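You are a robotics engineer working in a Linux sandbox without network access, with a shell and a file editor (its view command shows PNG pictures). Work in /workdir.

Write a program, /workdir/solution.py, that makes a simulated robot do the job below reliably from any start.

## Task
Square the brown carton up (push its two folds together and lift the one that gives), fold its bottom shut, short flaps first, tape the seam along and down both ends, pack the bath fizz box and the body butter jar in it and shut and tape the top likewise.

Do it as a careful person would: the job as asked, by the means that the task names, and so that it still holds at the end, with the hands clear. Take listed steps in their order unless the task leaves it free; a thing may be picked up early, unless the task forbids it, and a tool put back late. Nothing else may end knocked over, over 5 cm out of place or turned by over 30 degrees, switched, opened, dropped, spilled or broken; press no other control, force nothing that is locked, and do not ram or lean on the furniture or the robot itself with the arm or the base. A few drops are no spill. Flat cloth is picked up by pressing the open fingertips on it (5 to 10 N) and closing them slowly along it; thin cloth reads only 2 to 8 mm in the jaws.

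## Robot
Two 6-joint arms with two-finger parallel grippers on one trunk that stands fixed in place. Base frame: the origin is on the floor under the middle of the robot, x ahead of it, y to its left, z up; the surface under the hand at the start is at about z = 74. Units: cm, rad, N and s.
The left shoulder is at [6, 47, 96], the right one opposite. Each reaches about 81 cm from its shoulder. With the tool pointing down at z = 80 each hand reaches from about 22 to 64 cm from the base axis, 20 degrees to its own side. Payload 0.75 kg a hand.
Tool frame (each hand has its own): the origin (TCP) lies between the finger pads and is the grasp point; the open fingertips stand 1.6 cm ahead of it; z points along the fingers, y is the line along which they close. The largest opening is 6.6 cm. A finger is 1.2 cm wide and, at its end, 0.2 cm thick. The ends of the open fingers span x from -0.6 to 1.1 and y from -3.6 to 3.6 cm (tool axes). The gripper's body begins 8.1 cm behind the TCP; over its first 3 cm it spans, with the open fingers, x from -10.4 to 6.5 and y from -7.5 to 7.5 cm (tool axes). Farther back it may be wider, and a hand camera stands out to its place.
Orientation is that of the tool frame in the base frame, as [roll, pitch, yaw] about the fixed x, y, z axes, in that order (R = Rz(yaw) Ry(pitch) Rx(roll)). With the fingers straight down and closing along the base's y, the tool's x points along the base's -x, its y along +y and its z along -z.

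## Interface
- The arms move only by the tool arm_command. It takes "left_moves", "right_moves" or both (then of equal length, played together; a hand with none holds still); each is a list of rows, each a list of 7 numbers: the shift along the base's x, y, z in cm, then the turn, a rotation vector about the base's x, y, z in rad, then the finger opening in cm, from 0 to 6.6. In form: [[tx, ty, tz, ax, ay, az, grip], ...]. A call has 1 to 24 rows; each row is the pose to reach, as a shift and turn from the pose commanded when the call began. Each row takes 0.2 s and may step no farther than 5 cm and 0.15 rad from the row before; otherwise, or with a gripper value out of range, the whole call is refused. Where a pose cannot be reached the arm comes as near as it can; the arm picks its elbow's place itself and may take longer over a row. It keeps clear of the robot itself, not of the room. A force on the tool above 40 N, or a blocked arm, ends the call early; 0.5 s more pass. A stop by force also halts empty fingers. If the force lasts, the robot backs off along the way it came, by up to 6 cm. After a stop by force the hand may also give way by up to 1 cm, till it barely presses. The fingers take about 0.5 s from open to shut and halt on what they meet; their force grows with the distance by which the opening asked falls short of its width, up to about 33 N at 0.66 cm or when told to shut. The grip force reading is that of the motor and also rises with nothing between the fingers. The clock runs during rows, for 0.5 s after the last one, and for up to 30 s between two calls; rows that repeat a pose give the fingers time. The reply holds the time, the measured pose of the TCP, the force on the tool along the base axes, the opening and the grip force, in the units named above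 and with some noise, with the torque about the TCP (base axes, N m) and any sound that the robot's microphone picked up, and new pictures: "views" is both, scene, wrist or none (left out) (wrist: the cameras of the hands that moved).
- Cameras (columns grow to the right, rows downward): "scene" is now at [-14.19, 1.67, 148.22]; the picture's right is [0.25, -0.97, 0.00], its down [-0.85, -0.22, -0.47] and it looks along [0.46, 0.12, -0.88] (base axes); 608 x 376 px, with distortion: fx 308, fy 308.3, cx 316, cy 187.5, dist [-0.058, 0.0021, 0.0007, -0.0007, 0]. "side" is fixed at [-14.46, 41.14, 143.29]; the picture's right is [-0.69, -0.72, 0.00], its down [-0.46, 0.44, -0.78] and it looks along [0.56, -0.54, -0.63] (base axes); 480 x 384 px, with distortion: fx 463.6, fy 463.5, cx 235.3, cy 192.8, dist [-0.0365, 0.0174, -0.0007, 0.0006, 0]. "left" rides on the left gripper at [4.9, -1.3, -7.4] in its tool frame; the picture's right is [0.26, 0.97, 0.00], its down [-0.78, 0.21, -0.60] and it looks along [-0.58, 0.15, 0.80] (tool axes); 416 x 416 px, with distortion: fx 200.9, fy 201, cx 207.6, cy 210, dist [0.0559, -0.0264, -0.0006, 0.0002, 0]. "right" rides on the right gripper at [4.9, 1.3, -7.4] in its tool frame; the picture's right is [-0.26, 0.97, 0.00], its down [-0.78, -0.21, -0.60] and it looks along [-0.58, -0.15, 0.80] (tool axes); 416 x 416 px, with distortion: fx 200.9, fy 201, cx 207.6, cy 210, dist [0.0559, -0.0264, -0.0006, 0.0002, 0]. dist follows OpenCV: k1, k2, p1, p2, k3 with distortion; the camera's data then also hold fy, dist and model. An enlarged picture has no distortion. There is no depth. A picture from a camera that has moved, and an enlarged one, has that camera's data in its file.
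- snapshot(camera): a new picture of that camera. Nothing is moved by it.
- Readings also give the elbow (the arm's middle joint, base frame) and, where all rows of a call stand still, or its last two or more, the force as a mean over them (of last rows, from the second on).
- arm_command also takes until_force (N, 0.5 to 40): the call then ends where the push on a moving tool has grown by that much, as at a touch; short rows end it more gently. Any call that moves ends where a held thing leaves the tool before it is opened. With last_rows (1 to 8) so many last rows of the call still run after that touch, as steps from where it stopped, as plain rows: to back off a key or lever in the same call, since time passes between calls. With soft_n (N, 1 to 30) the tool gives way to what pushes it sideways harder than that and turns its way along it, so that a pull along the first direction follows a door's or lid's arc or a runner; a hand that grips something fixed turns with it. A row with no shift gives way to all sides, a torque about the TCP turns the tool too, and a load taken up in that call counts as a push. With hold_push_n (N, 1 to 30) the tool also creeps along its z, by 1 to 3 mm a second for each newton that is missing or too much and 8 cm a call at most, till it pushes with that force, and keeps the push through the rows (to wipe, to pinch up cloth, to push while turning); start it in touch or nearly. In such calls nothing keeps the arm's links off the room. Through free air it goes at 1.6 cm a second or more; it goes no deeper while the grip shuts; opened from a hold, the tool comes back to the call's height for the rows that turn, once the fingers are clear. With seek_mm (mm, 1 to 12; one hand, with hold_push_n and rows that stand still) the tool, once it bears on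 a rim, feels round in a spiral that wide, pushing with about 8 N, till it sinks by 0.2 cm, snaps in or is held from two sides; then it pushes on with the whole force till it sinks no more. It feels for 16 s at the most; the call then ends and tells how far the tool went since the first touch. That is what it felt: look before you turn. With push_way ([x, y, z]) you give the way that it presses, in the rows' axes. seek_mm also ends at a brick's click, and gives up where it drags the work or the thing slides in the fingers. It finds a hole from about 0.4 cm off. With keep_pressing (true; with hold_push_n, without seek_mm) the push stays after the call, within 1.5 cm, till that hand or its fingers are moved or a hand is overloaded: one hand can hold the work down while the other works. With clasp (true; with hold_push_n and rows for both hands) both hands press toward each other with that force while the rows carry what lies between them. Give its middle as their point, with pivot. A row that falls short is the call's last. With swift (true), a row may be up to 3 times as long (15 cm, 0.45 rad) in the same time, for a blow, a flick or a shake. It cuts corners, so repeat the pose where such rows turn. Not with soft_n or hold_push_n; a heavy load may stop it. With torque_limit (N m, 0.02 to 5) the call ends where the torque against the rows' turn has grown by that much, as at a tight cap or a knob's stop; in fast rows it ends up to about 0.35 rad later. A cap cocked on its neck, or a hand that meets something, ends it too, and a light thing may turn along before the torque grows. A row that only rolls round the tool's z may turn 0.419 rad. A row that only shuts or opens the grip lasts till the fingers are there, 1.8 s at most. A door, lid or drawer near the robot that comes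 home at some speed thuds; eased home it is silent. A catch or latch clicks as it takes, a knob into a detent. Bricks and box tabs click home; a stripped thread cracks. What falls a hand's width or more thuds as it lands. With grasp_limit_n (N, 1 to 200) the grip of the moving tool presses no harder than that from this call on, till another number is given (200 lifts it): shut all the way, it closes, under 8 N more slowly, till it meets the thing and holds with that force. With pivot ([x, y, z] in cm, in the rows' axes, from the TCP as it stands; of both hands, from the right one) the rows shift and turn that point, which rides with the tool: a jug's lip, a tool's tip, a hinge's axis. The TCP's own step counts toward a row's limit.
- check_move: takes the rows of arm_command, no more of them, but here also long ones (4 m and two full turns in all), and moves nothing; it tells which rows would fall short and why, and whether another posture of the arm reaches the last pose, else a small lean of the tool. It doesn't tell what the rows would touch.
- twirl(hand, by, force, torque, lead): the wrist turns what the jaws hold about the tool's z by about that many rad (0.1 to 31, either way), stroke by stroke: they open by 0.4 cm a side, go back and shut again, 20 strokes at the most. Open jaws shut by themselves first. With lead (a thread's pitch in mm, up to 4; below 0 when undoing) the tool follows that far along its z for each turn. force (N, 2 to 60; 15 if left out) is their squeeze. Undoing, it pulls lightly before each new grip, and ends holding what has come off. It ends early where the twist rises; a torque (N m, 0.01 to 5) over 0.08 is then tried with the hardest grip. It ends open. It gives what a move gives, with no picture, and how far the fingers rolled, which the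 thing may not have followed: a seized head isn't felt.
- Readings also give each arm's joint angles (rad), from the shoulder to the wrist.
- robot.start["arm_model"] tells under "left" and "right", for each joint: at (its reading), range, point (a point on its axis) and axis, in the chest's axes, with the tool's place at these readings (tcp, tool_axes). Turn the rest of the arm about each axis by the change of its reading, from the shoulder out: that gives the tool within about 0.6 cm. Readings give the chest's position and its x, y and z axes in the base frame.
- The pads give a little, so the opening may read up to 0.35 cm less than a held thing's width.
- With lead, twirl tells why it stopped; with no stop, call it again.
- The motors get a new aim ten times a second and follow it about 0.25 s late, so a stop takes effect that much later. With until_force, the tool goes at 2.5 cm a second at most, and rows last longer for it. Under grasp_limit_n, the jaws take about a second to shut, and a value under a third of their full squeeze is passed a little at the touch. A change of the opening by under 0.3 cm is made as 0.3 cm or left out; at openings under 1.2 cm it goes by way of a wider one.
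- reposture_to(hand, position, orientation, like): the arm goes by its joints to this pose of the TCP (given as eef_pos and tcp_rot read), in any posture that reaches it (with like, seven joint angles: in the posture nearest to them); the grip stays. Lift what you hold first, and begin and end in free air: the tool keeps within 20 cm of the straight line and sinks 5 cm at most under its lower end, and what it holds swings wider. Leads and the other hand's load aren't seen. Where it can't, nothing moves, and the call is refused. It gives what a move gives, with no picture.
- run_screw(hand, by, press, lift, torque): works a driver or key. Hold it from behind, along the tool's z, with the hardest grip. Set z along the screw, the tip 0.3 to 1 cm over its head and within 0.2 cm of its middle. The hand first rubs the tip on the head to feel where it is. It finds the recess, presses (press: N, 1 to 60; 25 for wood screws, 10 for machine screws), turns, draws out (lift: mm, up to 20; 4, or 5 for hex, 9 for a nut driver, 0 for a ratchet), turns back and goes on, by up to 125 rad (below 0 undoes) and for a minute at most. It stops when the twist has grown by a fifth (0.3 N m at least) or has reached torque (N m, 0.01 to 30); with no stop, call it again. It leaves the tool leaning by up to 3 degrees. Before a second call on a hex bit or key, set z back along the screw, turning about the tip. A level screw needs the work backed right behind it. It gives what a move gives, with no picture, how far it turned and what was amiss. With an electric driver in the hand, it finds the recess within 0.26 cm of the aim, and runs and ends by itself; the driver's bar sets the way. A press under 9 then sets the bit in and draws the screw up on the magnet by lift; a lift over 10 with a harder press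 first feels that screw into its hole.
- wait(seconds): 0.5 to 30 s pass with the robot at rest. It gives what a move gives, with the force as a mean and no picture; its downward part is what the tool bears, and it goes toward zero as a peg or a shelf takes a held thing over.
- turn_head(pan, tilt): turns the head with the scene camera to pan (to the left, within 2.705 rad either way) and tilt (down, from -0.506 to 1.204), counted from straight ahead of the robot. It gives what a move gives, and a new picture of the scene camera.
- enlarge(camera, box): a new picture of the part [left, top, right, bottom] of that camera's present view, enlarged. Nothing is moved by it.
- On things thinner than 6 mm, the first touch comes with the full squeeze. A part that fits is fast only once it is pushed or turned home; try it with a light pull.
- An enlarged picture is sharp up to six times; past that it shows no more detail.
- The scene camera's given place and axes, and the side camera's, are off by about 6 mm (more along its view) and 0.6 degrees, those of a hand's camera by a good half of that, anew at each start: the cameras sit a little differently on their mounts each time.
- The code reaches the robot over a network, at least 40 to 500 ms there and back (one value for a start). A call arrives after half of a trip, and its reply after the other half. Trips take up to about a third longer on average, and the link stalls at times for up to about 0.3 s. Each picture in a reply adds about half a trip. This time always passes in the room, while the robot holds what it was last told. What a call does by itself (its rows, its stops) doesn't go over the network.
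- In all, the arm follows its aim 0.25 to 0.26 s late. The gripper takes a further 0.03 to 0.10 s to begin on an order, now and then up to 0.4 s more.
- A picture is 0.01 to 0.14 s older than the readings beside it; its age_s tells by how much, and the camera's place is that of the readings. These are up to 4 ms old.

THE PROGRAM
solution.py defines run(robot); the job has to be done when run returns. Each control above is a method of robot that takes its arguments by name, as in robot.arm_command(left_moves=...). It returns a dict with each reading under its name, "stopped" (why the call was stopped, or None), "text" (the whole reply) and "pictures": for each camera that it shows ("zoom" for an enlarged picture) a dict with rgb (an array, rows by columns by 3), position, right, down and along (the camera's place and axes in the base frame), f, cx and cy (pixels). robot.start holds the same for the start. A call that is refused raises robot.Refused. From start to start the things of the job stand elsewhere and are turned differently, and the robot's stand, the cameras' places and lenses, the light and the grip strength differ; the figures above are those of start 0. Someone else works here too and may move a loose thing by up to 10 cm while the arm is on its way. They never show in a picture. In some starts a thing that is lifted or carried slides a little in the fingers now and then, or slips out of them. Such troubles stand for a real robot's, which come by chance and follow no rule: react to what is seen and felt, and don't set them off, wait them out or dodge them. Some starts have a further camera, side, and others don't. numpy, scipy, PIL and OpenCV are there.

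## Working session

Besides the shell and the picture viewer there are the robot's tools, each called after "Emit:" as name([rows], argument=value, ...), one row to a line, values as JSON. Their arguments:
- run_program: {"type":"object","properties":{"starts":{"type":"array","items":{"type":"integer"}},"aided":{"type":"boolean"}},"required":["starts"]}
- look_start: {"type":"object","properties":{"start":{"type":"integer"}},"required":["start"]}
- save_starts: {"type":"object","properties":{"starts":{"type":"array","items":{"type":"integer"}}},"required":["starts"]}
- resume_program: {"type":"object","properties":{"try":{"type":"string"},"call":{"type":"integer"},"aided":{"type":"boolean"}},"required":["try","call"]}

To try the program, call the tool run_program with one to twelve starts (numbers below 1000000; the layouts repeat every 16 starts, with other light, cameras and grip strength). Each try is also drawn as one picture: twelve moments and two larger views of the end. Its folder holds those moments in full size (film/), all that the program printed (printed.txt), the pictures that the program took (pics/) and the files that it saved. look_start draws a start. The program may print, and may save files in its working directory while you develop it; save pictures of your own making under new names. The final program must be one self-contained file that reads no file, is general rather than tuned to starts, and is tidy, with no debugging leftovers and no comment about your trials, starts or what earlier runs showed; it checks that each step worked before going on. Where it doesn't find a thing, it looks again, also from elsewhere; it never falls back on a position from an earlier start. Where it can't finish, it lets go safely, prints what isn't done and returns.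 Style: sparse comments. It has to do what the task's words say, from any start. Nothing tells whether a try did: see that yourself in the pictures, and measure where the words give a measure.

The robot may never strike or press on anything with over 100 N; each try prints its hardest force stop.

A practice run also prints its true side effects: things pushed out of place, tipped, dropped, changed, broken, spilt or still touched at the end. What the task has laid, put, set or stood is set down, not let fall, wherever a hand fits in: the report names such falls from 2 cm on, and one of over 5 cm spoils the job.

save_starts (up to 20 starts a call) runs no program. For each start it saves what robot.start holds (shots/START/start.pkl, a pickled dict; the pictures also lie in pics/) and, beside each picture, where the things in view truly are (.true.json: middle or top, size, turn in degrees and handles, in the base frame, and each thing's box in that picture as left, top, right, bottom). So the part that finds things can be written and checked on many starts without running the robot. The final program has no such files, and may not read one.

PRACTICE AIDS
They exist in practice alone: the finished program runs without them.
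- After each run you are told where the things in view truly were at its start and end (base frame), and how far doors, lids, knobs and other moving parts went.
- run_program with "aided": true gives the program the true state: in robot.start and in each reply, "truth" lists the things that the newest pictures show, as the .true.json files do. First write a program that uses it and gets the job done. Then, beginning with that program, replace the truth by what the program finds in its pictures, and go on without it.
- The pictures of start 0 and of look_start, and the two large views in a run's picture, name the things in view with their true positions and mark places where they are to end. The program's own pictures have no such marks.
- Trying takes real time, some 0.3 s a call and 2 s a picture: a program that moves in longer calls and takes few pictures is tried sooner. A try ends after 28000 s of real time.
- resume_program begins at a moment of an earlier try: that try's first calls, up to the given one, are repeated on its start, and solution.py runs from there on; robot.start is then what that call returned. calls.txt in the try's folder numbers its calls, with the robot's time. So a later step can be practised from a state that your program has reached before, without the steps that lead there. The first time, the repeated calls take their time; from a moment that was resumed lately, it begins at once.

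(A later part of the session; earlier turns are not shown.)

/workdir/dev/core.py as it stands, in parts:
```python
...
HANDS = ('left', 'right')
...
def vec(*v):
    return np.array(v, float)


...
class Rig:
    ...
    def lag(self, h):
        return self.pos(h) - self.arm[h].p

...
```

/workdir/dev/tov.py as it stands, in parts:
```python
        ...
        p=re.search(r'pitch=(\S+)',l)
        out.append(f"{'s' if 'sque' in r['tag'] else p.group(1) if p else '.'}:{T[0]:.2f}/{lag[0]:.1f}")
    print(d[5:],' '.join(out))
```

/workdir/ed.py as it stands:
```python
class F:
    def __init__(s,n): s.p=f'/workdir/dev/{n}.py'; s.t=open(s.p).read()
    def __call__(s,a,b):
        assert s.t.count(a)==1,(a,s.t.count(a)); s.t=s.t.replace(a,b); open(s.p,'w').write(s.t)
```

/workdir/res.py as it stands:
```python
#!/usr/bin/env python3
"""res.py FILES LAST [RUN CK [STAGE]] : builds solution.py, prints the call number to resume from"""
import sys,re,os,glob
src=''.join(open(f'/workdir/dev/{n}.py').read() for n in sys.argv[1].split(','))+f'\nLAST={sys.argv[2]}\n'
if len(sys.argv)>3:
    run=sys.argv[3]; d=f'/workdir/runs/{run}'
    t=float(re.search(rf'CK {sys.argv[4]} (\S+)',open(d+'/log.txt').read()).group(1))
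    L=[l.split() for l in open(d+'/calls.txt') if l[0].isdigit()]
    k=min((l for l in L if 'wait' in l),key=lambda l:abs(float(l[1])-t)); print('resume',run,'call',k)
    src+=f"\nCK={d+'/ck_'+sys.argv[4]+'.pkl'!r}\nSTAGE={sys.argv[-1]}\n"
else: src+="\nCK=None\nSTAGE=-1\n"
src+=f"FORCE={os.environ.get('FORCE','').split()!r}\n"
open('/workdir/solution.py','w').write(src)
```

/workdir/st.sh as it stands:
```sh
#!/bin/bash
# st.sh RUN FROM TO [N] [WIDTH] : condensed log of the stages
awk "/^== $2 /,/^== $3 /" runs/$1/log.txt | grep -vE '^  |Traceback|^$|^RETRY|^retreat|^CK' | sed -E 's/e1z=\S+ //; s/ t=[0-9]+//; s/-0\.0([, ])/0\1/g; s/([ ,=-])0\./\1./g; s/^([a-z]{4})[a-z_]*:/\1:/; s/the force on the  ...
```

```bash
cd /workdir && ./st.sh 077_start18 7 8 100 170 | sed -n '34,80p' | cut -c1-150; python3 dev/tov.py 077
```

```text
sque:3 c=31.5,-4.5 y1 th=92 F[90 90 90 90] | l 1.0,8.5,-5.3 e=.4,.3,-.4 F=-9,15,4 | r .4,-8.8,-4.9 e=.4,-.3,0 F=-7,-12,8 
sque:3 c=31.6,-4.5 y2 th=92 F[90 90 90 90] | l 1.2,8.4,-5.4 e=.5,.5,-.5 F=-9,19,4 | r .4,-8.7,-4.9 e=.7,-.5,0 F=-7,-16,9 
sque:3 c=31.7,-4.5 y2 th=92 F[90 90 90 90] | l 1.3,8.4,-5.6 e=.6,.8,-.7 F=-9,23,5 | r .4,-8.7,-4.9 e=.7,-.6,0 F=-7,-22,11 
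roll:31 c=31.1,-4.5,87.4 y4 th=92 F[90 90 90 90] pitch=-82 | l 2.0,8.3,-2.9 e=.5,.7,-.9 F=-2,11,-10 | r .4,-8.7,-2.1 e=.5,-.6,-.2 F=8,-7,-8 
roll:35 c=31.9,-4.7,91.2 y-3 th=92 F[90 90 90 90] pitch=-61 | l 1.5,8.5,1.6 e=.7,.8,-.5 F=-2,13,-7 | r .6,-8.5,1.8 e=.5,-.5,-.3 F=7,-9,-10 
roll:35 c=32.4,-5.0,91.3 y165 th=92 pitch=-32 | l 35.2,3.1,92.3 e=.7,.6,-.2 F=-8,13,2 | r 31.7,-13.2,92.2 e=.0,-.4,-.3 F=5,-4,-11 
roll:35 c=32.9,-5.1,89.5 y157 th=92 pitch=-3 | l 36.8,2.7,91.8 e=.6,.6,-.1 F=-9,12,2 | r 31.9,-13.1,91.5 e=0,-.1,-.3 F=1,-5,3 
roll:35 c=33.2,-5.8,87.3 y154 th=92 pitch=8 | l 37.7,2.3,91.4 e=.6,.5,-.1 F=-6,9,2 | r 32.3,-13.3,91.0 e=.0,-.2,-.4 F=1,-1,-9 
roll:35 c=33.9,-5.3,85.2 y164 th=92 pitch=6 | l 38.4,2.4,87.7 e=.9,.7,-.4 F=-8,14,2 | r 33.0,-13.5,88.5 e=.3,-.2,.5 F=-9,-11,10 
roll:35 c=34.6,-5.1,84.9 y164 th=92 | l 38.8,2.4,82.4 e=.8,.7,-.1 F=-8,14,4 | r 33.4,-13.5,83.0 e=.3,.0,.4 F=-7,-7,8 
roll:38 c=34.6,-5.1,84.9 y164 th=92 | l 38.8,2.3,82.0 e=.8,.6,0 F=4,2,4 | r 33.4,-13.6,82.4 e=.3,-.1,.3 F=-7,-8,11 
roll:49 c=34.6,-5.1,84.9 y164 th=92 | l 39.0,5.0,82.1 e=.0,.3,.1 F=12,-10,-7 | r 32.1,-16.5,82.0 e=0,.1,0 F=6,4,-10 
roll:50 c=34.6,-5.1,84.9 y164 th=92 | l 40.2,8.7,95.4 e=-.1,.1,-.1 F=-2,-0,-6 | r 30.7,-20.3,95.6 e=-.2,.0,.1 F=-0,0,-7 
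roll:51 c=34.6,-5.1,84.9 y164 th=92 | l 51.3,2.9,111.9 e=-.3,.0,-.3 F=9,-6,-3 | r 44.8,-26.6,98.8 e=.0,-.3,0 F=2,-3,-6 
roll:51 c=34.6,-5.1,84.9 y164 th=92 | l 27.4,20.1,105.8 e=-.6,.1,.4 F=7,-7,2 | r 27.9,-28.5,105.6 e=-.1,.1,.1 F=1,1,-6 
SEE carton turn_over:14 35,-5,-14,0,90,90,90,90 err .2,.2,-177.5,-2.4 F90,90,90,90 WRONG ROLL
SEE stance turn_over:14 35,-5,-14,0,90,90,90,90 err .2,.2,-177.5,-2.4 F90,90,90,90 WRONG ROLL
Trouble: the carton does not stand top up
SEE carton turn_over:9 35,-5,-14,0,90,90,90,90 err .2,.1,-177.5,-2.4 F90,90,90,90 WRONG ROLL
SEE stance turn_over:9 35,-5,-14,0,90,90,90,90 err .2,.1,-177.5,-2.4 F90,90,90,90 WRONG ROLL
roll:22 c=34.6,-5.1,84.9 y164 th=92 | l 53.6,14.3,109.0 e=0,.2,-.4 F=-0,-0,5 | r 44.4,-29.5,98.4 e=-.1,0,.0 F=-0,1,6 
roll:22 c=34.6,-5.1,84.9 y164 th=92 | l 37.2,10.1,98.5 e=-.1,.1,-.3 F=0,-1,4 | r 30.4,-19.2,98.7 e=.1,.1,-.2 F=1,3,6 
SEE carton roll_over:23 35,-5,-14,0,90,90,90,90 err .2,.2,-177.5,-2.4 F90,90,90,90 WRONG ROLL
roll:24 c=34.6,-5.1,84.9 y164 th=92 | l 36.6,6.7,84.8 e=.1,.2,0 F=-8,6,4 | r 31.3,-15.6,84.7 e=.2,.2,-.1 F=-2,-2,7 
roll:25 c=34.6,-5.1,84.9 y164 th=92 | l 36.6,6.5,84.8 e=.0,0,-.1 F=-8,5,6 | r 31.0,-15.8,84.5 e=-.1,.1,-.4 F=3,3,-11 
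roll:26 c=34.6,-5.1,84.9 y164 th=92 | l 35.9,4.1,84.8 e=-.1,-.2,0 F=-8,7,5 | r 31.7,-13.7,84.5 e=.1,-.1,-.4 F=-4,-3,-8 
sque:3 c=34.6,-5.2,84.9 y164 th=92 | l 35.9,3.3,84.8 e=.1,-.2,0 F=-8,8,5 | r 31.9,-12.9,84.5 e=.0,-.1,-.3 F=-4,-4,-9 
sque:3 c=35.0,-5.5,84.9 y160 th=92 | l 35.9,3.4,84.7 e=.2,.0,-.1 F=-7,10,4 | r 31.9,-12.8,84.5 e=.0,-.2,-.3 F=-5,-8,-7 
sque:3 c=35.1,-5.6,84.9 y159 th=92 | l 36.1,3.3,84.6 e=.4,.2,-.2 F=-8,12,5 | r 31.9,-12.8,84.5 e=0,-.3,-.3 F=-6,-12,-6 
sque:3 c=35.1,-5.5,84.9 y159 th=92 | l 36.4,3.3,84.5 e=.7,.4,-.4 F=-6,14,4 | r 31.9,-12.7,84.5 e=0,-.4,-.3 F=-8,-13,-4 
sque:3 c=35.3,-5.4,84.9 y158 th=92 | l 36.6,3.4,84.3 e=.9,.7,-.5 F=-5,17,5 | r 32.0,-12.5,84.5 e=0,-.4,-.3 F=-10,-17,-3 
sque:3 c=35.4,-5.3,84.9 y158 th=92 | l 36.9,3.5,84.2 e=1.2,.9,-.6 F=-4,21,5 | r 32.1,-12.3,84.5 e=.0,-.5,-.3 F=-10,-19,1 
roll:31 c=35.2,-5.1,87.2 y158 th=92 | l 36.7,3.5,87.2 e=1.1,1.0,-.7 F=10,8,-8 | r 31.9,-12.2,87.0 e=-.2,-.4,-.8 F=-1,-8,-13 
roll:35 c=35.3,-5.5,87.4 y156 th=92 pitch=14 | l 37.2,3.1,88.6 e=1.2,.9,-.3 F=-1,12,-4 | r 32.1,-12.6,88.5 e=0,-.4,-.4 F=1,-8,-12 
roll:35 c=35.0,-5.8,87.0 y152 th=92 pitch=28 | l 37.5,2.9,88.9 e=1.1,1.0,-.9 F=1,8,-8 | r 32.2,-12.8,89.3 e=-.1,-.4,-.4 F=2,-4,-10 
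roll:35 c=34.5,-5.9,89.0 y151 th=92 pitch=43 | l 38.0,2.5,91.9 e=1.0,.9,-.7 F=1,8,-9 | r 32.6,-13.2,92.1 e=.1,-.5,-.4 F=-6,-10,-9 
roll:35 c=33.9,-5.9,85.8 y-10 th=92 F[0 1 1 0] pitch=56 | l 3.2,8.9,6.3 e=1.2,1.0,-.8 F=-4,15,1 | r .3,-7.5,7.2 e=.2,-.4,.1 F=-11,-13,7 
roll:35 c=33.3,-5.6,82.2 y-12 th=92 F[0 1 1 0] pitch=71 | l 3.5,8.8,2.7 e=.9,1.0,-.9 F=-8,18,2 | r 1.7,-7.8,3.5 e=.3,-.5,-.1 F=-9,-10,7 
roll:35 c=33.0,-4.8,78.6 y-17 th=92 F[0 1 1 0] | l 3.5,8.5,-.5 e=.9,1.0,-.7 F=-8,18,2 | r 2.8,-8.3,.1 e=.0,-.4,0 F=-9,-10,7 
roll:38 c=32.9,-4.8 y-17 th=92 F[0 1 1 0] | l 3.3,8.5,-1.1 e=.7,1.0,-.7 F=-5,16,4 | r 2.9,-8.3,-.4 e=.1,-.5,0 F=-7,-9,7 
roll:38 c=32.9,-4.8 y-17 th=92 F[0 1 1 0] | l 3.5,8.4,-1.3 e=.8,.8,-.4 F=6,7,4 | r 3.0,-8.3,-1.0 e=.1,-.5,-.2 F=-8,-11,9 
roll:38 c=32.9,-4.8 y-17 th=92 F[0 1 1 0] | l 3.3,8.5,-1.8 e=.7,.9,-.6 F=6,7,4 | r 3.0,-8.3,-1.4 e=.1,-.5,-.1 F=-8,-10,8 
roll:38 c=33.0,-5.0,78.7 y-16 th=92 F[0 1 1 0] | l 3.2,8.5,-2.3 e=.6,.9,-.7 F=2,9,5 | r 2.8,-8.2,-1.7 e=.2,-.5,-.1 F=-7,-11,8 
roll:38 c=33.0,-4.9,78.7 y-16 th=92 F[0 1 1 0] pitch=88 | l 3.2,8.4,-2.8 e=.6,.9,-.8 F=6,6,3 | r 2.8,-8.3,-2.1 e=.2,-.5,-.1 F=-8,-11,8 
roll:38 c=33.0,-4.9,78.7 y-16 th=92 F[0 1 1 0] pitch=88 | l 3.2,8.4,-3.2 e=.5,1.0,-.8 F=3,8,4 | r 2.9,-8.3,-2.5 e=.3,-.5,-.1 F=-7,-12,8 
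roll:38 c=33.0,-4.9,78.7 y-16 th=92 F[0 1 1 0] pitch=88 | l 3.2,8.5,-3.6 e=.5,1.0,-.8 F=5,6,5 | r 2.8,-8.3,-3.0 e=.2,-.5,-.1 F=-8,-12,9 
roll:49 c=33.0,-5.1 y-16 th=92 F[0 1 1 0] | l 3.2,11.0,-2.8 e=.0,-.1,0 F=11,-9,-7 | r 2.1,-11.4,-2.9 e=-.1,0,-.1 F=6,4,-10 
077_start18 s:0.08/-0.7 s:0.07/-0.8 s:-0.05/-1.3 s:0.13/-1.4 -82:-0.10/-1.2 -61:-0.58/-0.9 -32:-0.19/-0.5 -3:0.11/-0.7 8:0.18/-0.4 6:0.41/1.0 .:0.09/0.4 || s:0.26/-0.4 s:0.15/-0.5 s:0.06/-0.6 s:0.08/-0.6 s:-0.02/-0.6 s:-0.04/-0.5 .:0.17/-1.2 14:0.14/-0.5 28:0.14/-0.4 43:0.27/0.0 56:0.31/0.4 71:0.35/0.6 .:0.23/0.3 ||
```

```bash
cd /workdir && python3 - <<'E'
s=open('dev/tov.py').read()
s=s.replace("""        out.append(f"{'s' if 'sque' in r['tag'] else p.group(1) if p else '.'}:{T[0]:.2f}/{lag[0]:.1f}")""","""        P={h:np.array(r['r'][h+'_eef_pos']) for h in ('left','right')}; V=(P['left']-P['right'])*(1,1,0); V/=np.linalg.norm(V)
        pin=(P['left']-r['aim']['left'][0]-P['right']+r['aim']['right'][0])@V; f=(np.array(r['r']['left_force'])-r['r']['right_force'])@V/2
        if 'sque' in r['tag'] and out and out[-1][0]=='s': out.pop()
        out.append(f"{'s' if 'sque' in r['tag'] else p.group(1) if p else '.'}:{pin:.1f}/{f:.0f}")""")
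open('dev/tov.py','w').write(s)
E
python3 dev/tov.py 068 069 07 | cut -c1-200
```

```text
068_start16 s:1.5/20 -84:1.5/9 -60:1.5/9 -30:1.4/11 .:1.3/12 29:1.3/7 59:1.3/13 .:1.2/11 ||
068_start19 s:1.4/19 -86:1.3/5 -60:1.3/3 -30:1.4/6 .:1.3/9 31:1.2/5 60:1.0/9 .:1.4/16 ||
068_start21 s:0.9/19 -80:0.8/7 -58:0.6/4 -30:0.6/6 .:0.5/8 85:0.5/7 72:0.7/8 .:0.6/15 || s:2.2/17 .:2.2/4 .:2.2/3 .:2.1/4 .:2.1/5 .:2.1/5 .:2.2/10 .:2.2/14 || s:2.2/16 .:2.2/7 .:2.2/5 88:2.1/5 88:2.2/
068_start22 s:1.4/23 -80:1.1/9 -60:1.1/9 -30:1.2/13 .:1.4/12 21:1.3/8 32:1.3/12 .:0.7/8 || s:2.2/20 87:2.2/13 85:2.1/18 85:2.1/18 84:2.1/17 84:2.1/17 84:2.0/16 83:2.0/16 || s:2.2/21 86:2.1/12 86:2.2/1
068_start26 s:1.5/22 -87:1.6/11 -60:1.5/8 -30:1.4/12 .:1.3/14 29:1.3/7 59:1.4/13 .:1.4/15 ||
068_start28 s:1.3/20 -81:1.2/8 -60:1.2/7 -30:1.2/11 .:1.1/12 30:1.1/6 59:1.2/13 .:1.2/11 ||
069_start18 s:1.3/21 -81:1.2/9 -88:1.2/8 -85:1.2/12 -84:1.0/11 -87:0.5/2 .:0.0/11 .:0.1/-1 || s:2.9/4 .:2.8/3 .:3.0/2 .:3.0/3 .:-0.0/-1 .:0.1/-1 .:0.3/-1 .:1.1/3 || s:3.1/4 .:3.1/3 .:3.3/2 .:3.2/3 .:3
069_start20 s:1.3/22 -88:1.3/8 -59:1.1/8 -29:0.9/10 .:0.8/11 30:0.7/5 65:0.9/11 .:1.2/16 ||
069_start22 s:1.3/21 -80:1.1/8 -60:1.1/8 -31:1.2/11 .:1.3/12 15:1.3/9 22:1.3/12 50:0.9/12 ||
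069_start27 s:1.8/21 -80:1.7/9 -60:1.6/6 -30:1.7/10 .:1.7/11 30:1.7/8 59:1.7/16 .:1.5/13 ||
069_start29 s:1.5/21 -80:1.2/8 -65:0.9/4 -38:0.7/6 -9:0.7/11 24:0.9/8 67:1.2/12 84:1.2/12 ||
069_start30 s:1.7/21 -80:1.5/9 -60:1.4/8 -31:1.3/11 -2:1.3/13 29:1.3/8 59:1.5/13 .:1.5/12 ||
072_start18 s:1.4/21 -82:1.3/11 -71:1.3/11 -43:1.2/14 -11:1.0/11 3:0.9/6 7:1.1/14 .:1.4/16 || s:1.6/20 .:1.6/8 14:1.6/9 24:1.7/9 31:1.7/15 42:1.9/18 78:1.7/14 .:1.6/13 ||
074_start31 s:1.7/22 -84:1.7/12 -60:1.5/9 -30:1.5/12 .:1.5/13 30:1.5/9 60:1.5/14 88:1.6/14 ||
074_start32 s:1.5/21 -85:1.5/10 -60:1.5/9 -30:1.4/11 .:1.3/10 29:1.4/7 59:1.3/13 .:-0.0/-2
075_start23 s:1.4/20 .:1.4/9 -60:1.3/7 -30:1.3/9 .:1.3/10 30:1.3/8 60:1.2/13 .:1.1/11 ||
075_start31 s:1.3/20 -84:1.3/8 -60:1.1/8 -30:1.1/10 .:1.1/10 30:1.1/6 60:1.1/12 .:1.2/11 ||
075_start33 s:1.6/22 -82:1.5/9 -59:1.5/10 -30:1.7/12 .:1.7/13 30:1.6/13 59:1.6/15 .:1.0/14 ||
075_start34 s:1.7/20 -82:1.6/11 -60:1.6/13 -31:1.6/17 .:1.3/14 27:1.1/9 56:1.0/13 80:0.8/9 ||
076_start18 s:1.4/20 -81:1.4/8 -69:1.3/9 -39:1.2/9 -10:1.0/8 2:1.0/5 3:1.1/12 .:0.8/9 || s:1.3/20 .:1.2/9 14:1.3/7 22:1.2/5 35:1.3/8 49:1.4/12 70:1.2/13 .:1.2/12 ||
077_start18 s:1.4/22 -82:1.4/9 -61:1.3/10 -32:1.1/7 -3:0.9/6 8:0.9/4 6:1.0/12 .:0.8/10 || s:1.7/20 .:1.7/9 14:1.6/9 28:1.6/6 43:1.6/9 56:1.7/14 71:1.6/14 .:1.5/14 ||
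```

```bash
cd /workdir && for d in runs/07[4-7]*; do echo $d; awk '/turn_over$/{f=1} f&&/^roll_over:3[45] /{n++; if(n>=3&&n<=4) print}' $d/log.txt | cut -c1-150; done
```

```text
runs/074_start31
roll_over:34 t=411 c=34.9,-4.9,92.1 y166 th=87 e1z=1.00 | l 35.8,3.0,91.1 e=0.9,0.9,-0.7 F=-8,18,3 | r 32.3,-12.1,91.3 e=0.4,-0.5,-0.5 F=-0,-11,3 
roll_over:34 t=413 c=35.4,-5.3,90.5 y162 th=87 e1z=0.87 pitch=30 | l 36.6,2.6,90.3 e=1.0,0.9,-0.7 F=-9,15,3 | r 32.4,-12.4,90.3 e=0.2,-0.4,-0.6 F=3,-6
runs/074_start32
roll_over:34 t=406 c=34.7,-5.4,90.9 y163 th=90 e1z=1.00 | l 36.4,2.5,91.3 e=1.0,0.8,-0.5 F=-8,15,3 | r 32.2,-12.7,91.2 e=0.1,-0.4,-0.7 F=1,-7,3 
roll_over:34 t=408 c=35.0,-5.7,89.1 y157 th=90 e1z=0.87 pitch=29 | l 36.9,2.3,90.3 e=0.9,0.8,-0.6 F=-8,13,2 | r 32.4,-12.9,90.4 e=0.1,-0.4,-0.5 F=3,-5
runs/075_start23
roll_over:34 t=578 c=35.8,-5.1,90.7 y164 th=90 e1z=1.00 | l 36.0,2.4,91.4 e=0.9,0.8,-0.4 F=-7,14,3 | r 32.5,-12.5,91.3 e=0.4,-0.4,-0.6 F=2,-7,4 
roll_over:34 t=580 c=35.9,-5.3,89.4 y159 th=90 e1z=0.87 pitch=30 | l 36.8,2.2,91.0 e=0.9,0.8,-0.4 F=-8,16,1 | r 32.7,-12.7,91.0 e=0.4,-0.4,-0.4 F=4,-5
runs/075_start31
roll_over:34 t=418 c=34.6,-5.4,92.3 y165 th=88 e1z=1.00 | l 35.8,2.4,91.4 e=0.8,0.7,-0.4 F=-8,14,3 | r 32.0,-12.6,91.4 e=0.2,-0.3,-0.4 F=1,-8,2 
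roll_over:34 t=420 c=35.1,-5.6,91.3 y161 th=88 e1z=0.86 pitch=30 | l 36.5,2.2,91.0 e=0.7,0.6,-0.5 F=-9,13,2 | r 32.2,-12.8,90.9 e=0.1,-0.3,-0.6 F=5,-3
runs/075_start33
roll_over:34 t=493 c=34.1,-5.6,89.8 y162 th=89 e1z=1.00 | l 36.7,2.6,91.3 e=1.2,1.1,-0.5 F=-6,19,2 | r 31.5,-13.1,91.2 e=0.1,-0.3,-0.6 F=-0,-11,4 
roll_over:34 t=496 c=33.9,-5.7,88.4 y157 th=89 e1z=0.86 pitch=30 | l 37.0,2.5,90.7 e=0.9,1.1,-0.8 F=-8,17,2 | r 31.8,-13.1,90.9 e=-0.0,-0.3,-0.6 F=-6,
runs/075_start34
roll_over:34 t=618 c=34.3,-5.2,89.3 y171 th=88 e1z=1.00 | l 35.9,3.3,91.2 e=0.8,0.9,-0.7 F=-8,18,3 | r 34.9,-13.6,91.8 e=0.4,-0.4,-0.1 F=6,-10,-10 
roll_over:34 t=620 c=32.7,-5.3,88.3 y162 th=88 e1z=0.88 pitch=27 | l 36.5,3.0,90.8 e=0.6,0.7,-0.7 F=-9,15,1 | r 34.1,-13.6,91.7 e=0.3,-0.3,0.2 F=6,-6,
runs/076_start18
roll_over:34 t=571 c=31.5,-4.7,89.6 y163 th=92 e1z=0.98 pitch=-10 | l 34.9,3.3,91.7 e=0.7,0.7,-0.1 F=-8,13,2 | r 31.6,-12.9,91.6 e=0.1,-0.2,-0.3 F=1,-
roll_over:34 t=573 c=31.8,-5.2,87.7 y162 th=92 e1z=0.99 pitch=2 | l 35.6,3.1,91.2 e=0.4,0.7,-0.3 F=-8,10,3 | r 31.9,-13.2,91.1 e=0.1,-0.2,-0.4 F=5,-2,
runs/077_start18
roll_over:35 t=572 c=32.9,-5.1,89.5 y157 th=92 e1z=1.00 pitch=-3 | l 36.8,2.7,91.8 e=0.6,0.6,-0.1 F=-9,12,2 | r 31.9,-13.1,91.5 e=-0.0,-0.1,-0.3 F=1,-
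roll_over:35 t=574 c=33.2,-5.8,87.3 y154 th=92 e1z=0.98 pitch=8 | l 37.7,2.3,91.4 e=0.6,0.5,-0.1 F=-6,9,2 | r 32.3,-13.3,91.0 e=0.0,-0.2,-0.4 F=1,-1,-
```

```bash
cd /workdir && python3 - <<'E'
from ed import F; rep=F('job')
rep("""            share = share if soft else min(1.7 * share, 1)
""","")
rep("""            poses = {}
            for h in HANDS:
                pivot""","""            if not soft:  # the flaps have to swing past the robot's plate
                mid += vec(39 - mid[0], 0, 2) * np.interp(k, (0, 0.5, 0.7, 1), (0, 0.7, 0.7, 0)) * min(4 * share, 1)
            poses = {}
            for h in HANDS:
                pivot""")
E
./res.py core,things,stub,job,hooks 7; for j in 0,0,0 -1.5,2,12 2,2,7 -2,-2,-7 2,-2,7 -2,2,-7; do echo $j; JIT=$j python3 dev/mock.py 0 2>&1 | tail -6; grep CLAMP /tmp/mock_start0/log.txt | grep roll | head -3; done; grep "^roll_over:3" /tmp/mock_start0/log.txt | tail -14 | cut -c1-150;  ./res.py core,things,vision,job,hooks 7 069_start18 8 6
```

```text
0,0,0
done
calls 240 clock 449
left qmin [ 0.44 -0.09  0.88 -2.36 -1.41 -1.36] qmax [1.38 0.85 2.21 0.81 1.6  2.99]
right qmin [-0.39 -0.41  1.09 -2.83 -1.66 -2.79] qmax [2.   0.64 2.65 1.22 1.66 3.  ]
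-1.5,2,12
done
calls 241 clock 452
left qmin [ 0.46 -0.09  0.88 -2.36 -1.47 -1.47] qmax [1.38 0.98 2.48 0.81 1.6  2.99]
right qmin [-0.39 -0.41  1.09 -2.83 -1.66 -2.79] qmax [2.   0.64 2.65 1.22 1.66 3.  ]
2,2,7
done
calls 241 clock 453
left qmin [ 0.49 -0.09  0.88 -2.36 -1.45 -1.36] qmax [1.38 0.91 2.32 0.81 1.6  2.99]
right qmin [-0.39 -0.41  1.09 -2.83 -1.66 -2.79] qmax [2.   0.64 2.76 1.22 1.66 3.  ]
-2,-2,-7
done
calls 241 clock 453
left qmin [ 0.39 -0.09  0.88 -2.36 -1.38 -1.36] qmax [1.38 0.85 2.09 0.81 1.6  2.99]
right qmin [-0.39 -0.41  1.09 -2.83 -1.66 -2.79] qmax [2.   0.64 2.65 1.22 1.66 3.  ]
2,-2,7
done
calls 241 clock 452
left qmin [ 0.42 -0.09  0.88 -2.36 -1.51 -1.36] qmax [1.38 0.85 2.22 0.81 1.6  2.99]
right qmin [-0.39 -0.41  1.09 -2.83 -1.66 -2.79] qmax [2.   0.64 2.71 1.22 1.66 3.  ]
-2,2,-7
done
calls 241 clock 452
left qmin [ 0.47 -0.09  0.88 -2.36 -1.4  -1.36] qmax [1.38 0.85 2.17 0.81 1.6  2.99]
right qmin [-0.39 -0.41  1.09 -2.83 -1.66 -2.79] qmax [2.   0.64 2.65 1.22 1.66 3.  ]
roll_over:32 t=150 c=37.7,-17.4,74.6 y27 th=2 e1z=0.00 | l 31.2,1.7,93.8 e=-0.1,-0.1,1.6 F=-0,-0,1 | r 29.6,-11.2,93.1 e=-0.1,0.1,0.9 F=0,0,-0  heard=
roll_over:36 t=152 c=37.7,-17.4,74.6 y27 th=2 e1z=0.00 | l 34.2,1.1,99.2 e=0.2,0.0,2.1 F=-0,-0,1 | r 32.1,-11.9,98.4 e=0.2,0.0,1.3 F=0,0,-0  heard=rip
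roll_over:36 t=155 c=37.7,-17.4,74.6 y27 th=2 e1z=0.00 | l 36.7,0.2,96.9 e=0.2,0.0,0.3 F=-0,-0,1 | r 34.2,-12.6,96.9 e=0.3,0.0,0.3 F=0,0,-0  heard=rip
roll_over:36 t=157 c=37.7,-17.4,74.6 y27 th=2 e1z=0.00 | l 38.5,-0.7,89.4 e=0.2,0.0,0.2 F=-0,-0,1 | r 35.5,-13.4,89.5 e=0.4,0.0,0.2 F=0,0,-0  heard=ri
roll_over:39 t=158 c=37.7,-17.4,74.6 y27 th=2 e1z=0.00 | l 38.6,-0.7,88.9 e=0.3,-0.0,0.3 F=-0,-0,1 | r 35.5,-13.4,88.8 e=0.4,0.0,0.2 F=0,0,-0  heard=r
roll_over:32 t=422 c=37.7,-17.4,74.6 y27 th=2 e1z=0.00 | l 34.3,0.3,90.4 e=0.2,-0.4,2.5 F=-0,-0,1 o=4.8/20 | r 30.9,-12.4,88.8 e=-0.0,0.1,0.9 F=0,0,-0
roll_over:36 t=425 c=37.7,-17.4,74.6 y27 th=2 e1z=0.00 | l 35.5,0.6,94.7 e=0.2,-0.1,2.5 F=-0,-0,1 o=4.8/20 | r 32.3,-12.2,93.6 e=0.4,0.1,1.4 F=0,0,-0 
roll_over:36 t=427 c=37.7,-17.4,74.6 y27 th=2 e1z=0.00 | l 37.6,0.8,93.7 e=0.2,0.0,0.3 F=-0,-0,1 o=4.8/20 | r 34.0,-12.0,93.8 e=0.1,0.1,0.3 F=0,0,-0  
roll_over:36 t=430 c=37.7,-17.4,74.6 y27 th=2 e1z=0.00 | l 39.3,0.9,93.5 e=0.2,0.0,0.3 F=-0,-0,1 o=4.8/20 | r 35.3,-12.1,93.1 e=-0.0,-0.0,-0.1 F=0,0,-
roll_over:36 t=432 c=37.7,-17.4,74.6 y27 th=2 e1z=0.00 | l 39.6,0.8,93.2 e=0.2,-0.0,0.4 F=-0,-0,1 o=4.8/20 | r 35.5,-12.1,94.0 e=-0.0,0.0,1.1 F=0,0,-0
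roll_over:36 t=435 c=37.7,-17.4,74.6 y27 th=2 e1z=0.00 | l 38.2,0.6,88.7 e=-0.1,-0.0,-0.1 F=-0,-0,1 o=4.8/20 | r 34.6,-12.2,88.9 e=0.3,0.1,0.1 F=0,0,-
roll_over:36 t=437 c=37.7,-17.4,74.6 y27 th=2 e1z=0.00 | l 37.8,0.4,82.8 e=0.2,-0.2,0.2 F=-0,-0,1 o=4.8/20 | r 33.7,-12.3,82.8 e=0.3,0.1,0.2 F=0,0,-0 
roll_over:39 t=438 c=37.7,-17.4,74.6 y27 th=2 e1z=0.00 | l 37.6,0.6,82.0 e=-0.1,-0.1,-0.0 F=-0,-0,1 o=4.8/20 | r 33.8,-12.3,82.2 e=0.4,0.1,0.2 F=0,0,-
resume 069_start18 call ['281', '479.4', 's', 'wait']
```

Emit:
resume_program(try="069_start18", call=281, aided=true)

```text
start 18: the program ran to its end; ended at 595 s after 72 calls; force stops 0; side effects: none; picture: runs/078_start18/film.png
truly, at the start (base frame, cm): brown carton middle [33.7, -7.3, 74.2], turned -97.0 degrees; bath fizz box middle [45.5, 19.2, 77.4], turned -84.0 degrees; brown carton inside top [30.0, -6.8, 81.8], turned -97.0 degrees; body butter jar middle [36.4, 18.8, 77.6], turned -87.0 degrees; brown carton left wall middle [34.1, -4.3, 74.8], turned to 2.0 degrees (shut 90.0, open 0.0); brown carton back wall middle [31.8, -22.2, 75.1], turned to 178.0 degrees (shut 90.0, open 0.0); brown carton front bottom flap middle [25.6, -6.3, 74.2], turned to 0.0 degrees (shut 90.0, open 0.0); brown carton left bottom flap middle [26.4, -3.3, 74.8], turned to 0.0 degrees (shut 90.0, open 0.0); brown carton front top flap middle [41.8, -8.3, 74.2], turned to 0.0 degrees (shut 90.0, open 0.0); brown carton left top flap middle [41.7, -5.3, 74.8], turned to 0.0 degrees (shut 90.0, open 0.0); brown carton back bottom flap middle [23.8, -21.1, 75.1], turned to 0.0 degrees (shut 90.0, open 0.0); brown carton back top flap middle [39.9, -23.2, 75.1], turned to 0.0 degrees (shut 90.0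, open 0.0); order board middle [40.7, 19.0, 74.4], turned -87.0 degrees; carton leaflet middle [72.0, -5.1, 87.3], turned -105.0 degrees; red tape gun middle [41.0, -48.0, 76.9], turned 10.0 degrees
truly, at the end (base frame, cm): brown carton middle [34.4, 2.8, 78.5], turned -18.0 degrees; bath fizz box middle [45.5, 19.2, 77.4], turned -84.0 degrees; brown carton inside top [32.1, -4.5, 74.8], turned -18.0 degrees; body butter jar middle [36.2, 18.0, 77.6], turned -88.0 degrees; brown carton back top flap middle [29.2, -11.6, 86.6], turned to 0.6 degrees (shut 90.0, open 0.0); brown carton front top flap middle [34.4, 2.8, 86.6], turned to 0.1 degrees (shut 90.0, open 0.0); brown carton left top flap middle [21.6, -1.2, 86.2], turned to 0.1 degrees (shut 90.0, open 0.0); brown carton right top flap middle [42.0, -7.6, 86.2], turned to 0.4 degrees (shut 90.0, open 0.0); brown carton back wall middle [29.2, -11.6, 78.5], turned to 87.6 degrees (shut 90.0, open 0.0); order board middle [40.7, 19.0, 74.4], turned -87.0 degrees; brown carton left wall middle [21.6, -1.2, 78.5], turned to 92.4 degrees (shut 90.0, open 0.0); red tape gun middle [40.0, -47.9, 76.9], turned 15.0 degrees; brown carton right wall middle [42.0, -7.6, 78.5], turned to 92.4 degrees (shut 90.0, open 0.0); brown carton back bottom flap middle [30.3, -8.0, 74.2], turned to 90.2 degrees (shut 90.0, open 0.0); brown carton front bottom flap middle [33.3, -0.8, 74.2], turned to 90.2 degrees (shut 90.0, open 0.0); brown carton left bottom flap middle [25.2, -2.5, 74.6], turned to 89.9 degrees (shut 90.0, open 0.0)
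truly, parts that move: brown carton left wall turns from 90 (shut) to 0 (open) degrees: 2 at the start, 2 to 92.4 on the way, 92.4 at the end; brown carton back wall turns from 90 (shut) to 0 (open) degrees: 178 at the start, 87.6 to 178 on the way, 87.6 at the end; brown carton front bottom flap turns from 90 (shut) to 0 (open) degrees: 0 at the start, 0 to 90.3 on the way, 90.2 at the end; brown carton left bottom flap turns from 90 (shut) to 0 (open) degrees: 0 at the start, 0 to 90 on the way, 89.9 at the end; brown carton front top flap turns from 90 (shut) to 0 (open) degrees: 0 at the start, -1.2 to 0.2 on the way, 0.1 at the end; brown carton left top flap turns from 90 (shut) to 0 (open) degrees: 0 at the start, 0 to 0.1 on the way, 0.1 at the end; brown carton back bottom flap turns from 90 (shut) to 0 (open) degrees: 0 at the start, 0 to 90.3 on the way, 90.2 at the end; brown carton back top flap turns from 90 (shut) to 0 (open) degrees: 0 at the start, 0 to 8.4 on the way, 0.6 at the end
done
```

```bash
cd /workdir && cp dev/job.py dev/job_078.py && ./res.py core,things,vision,job,hooks 99
```

```text
(no output)
```

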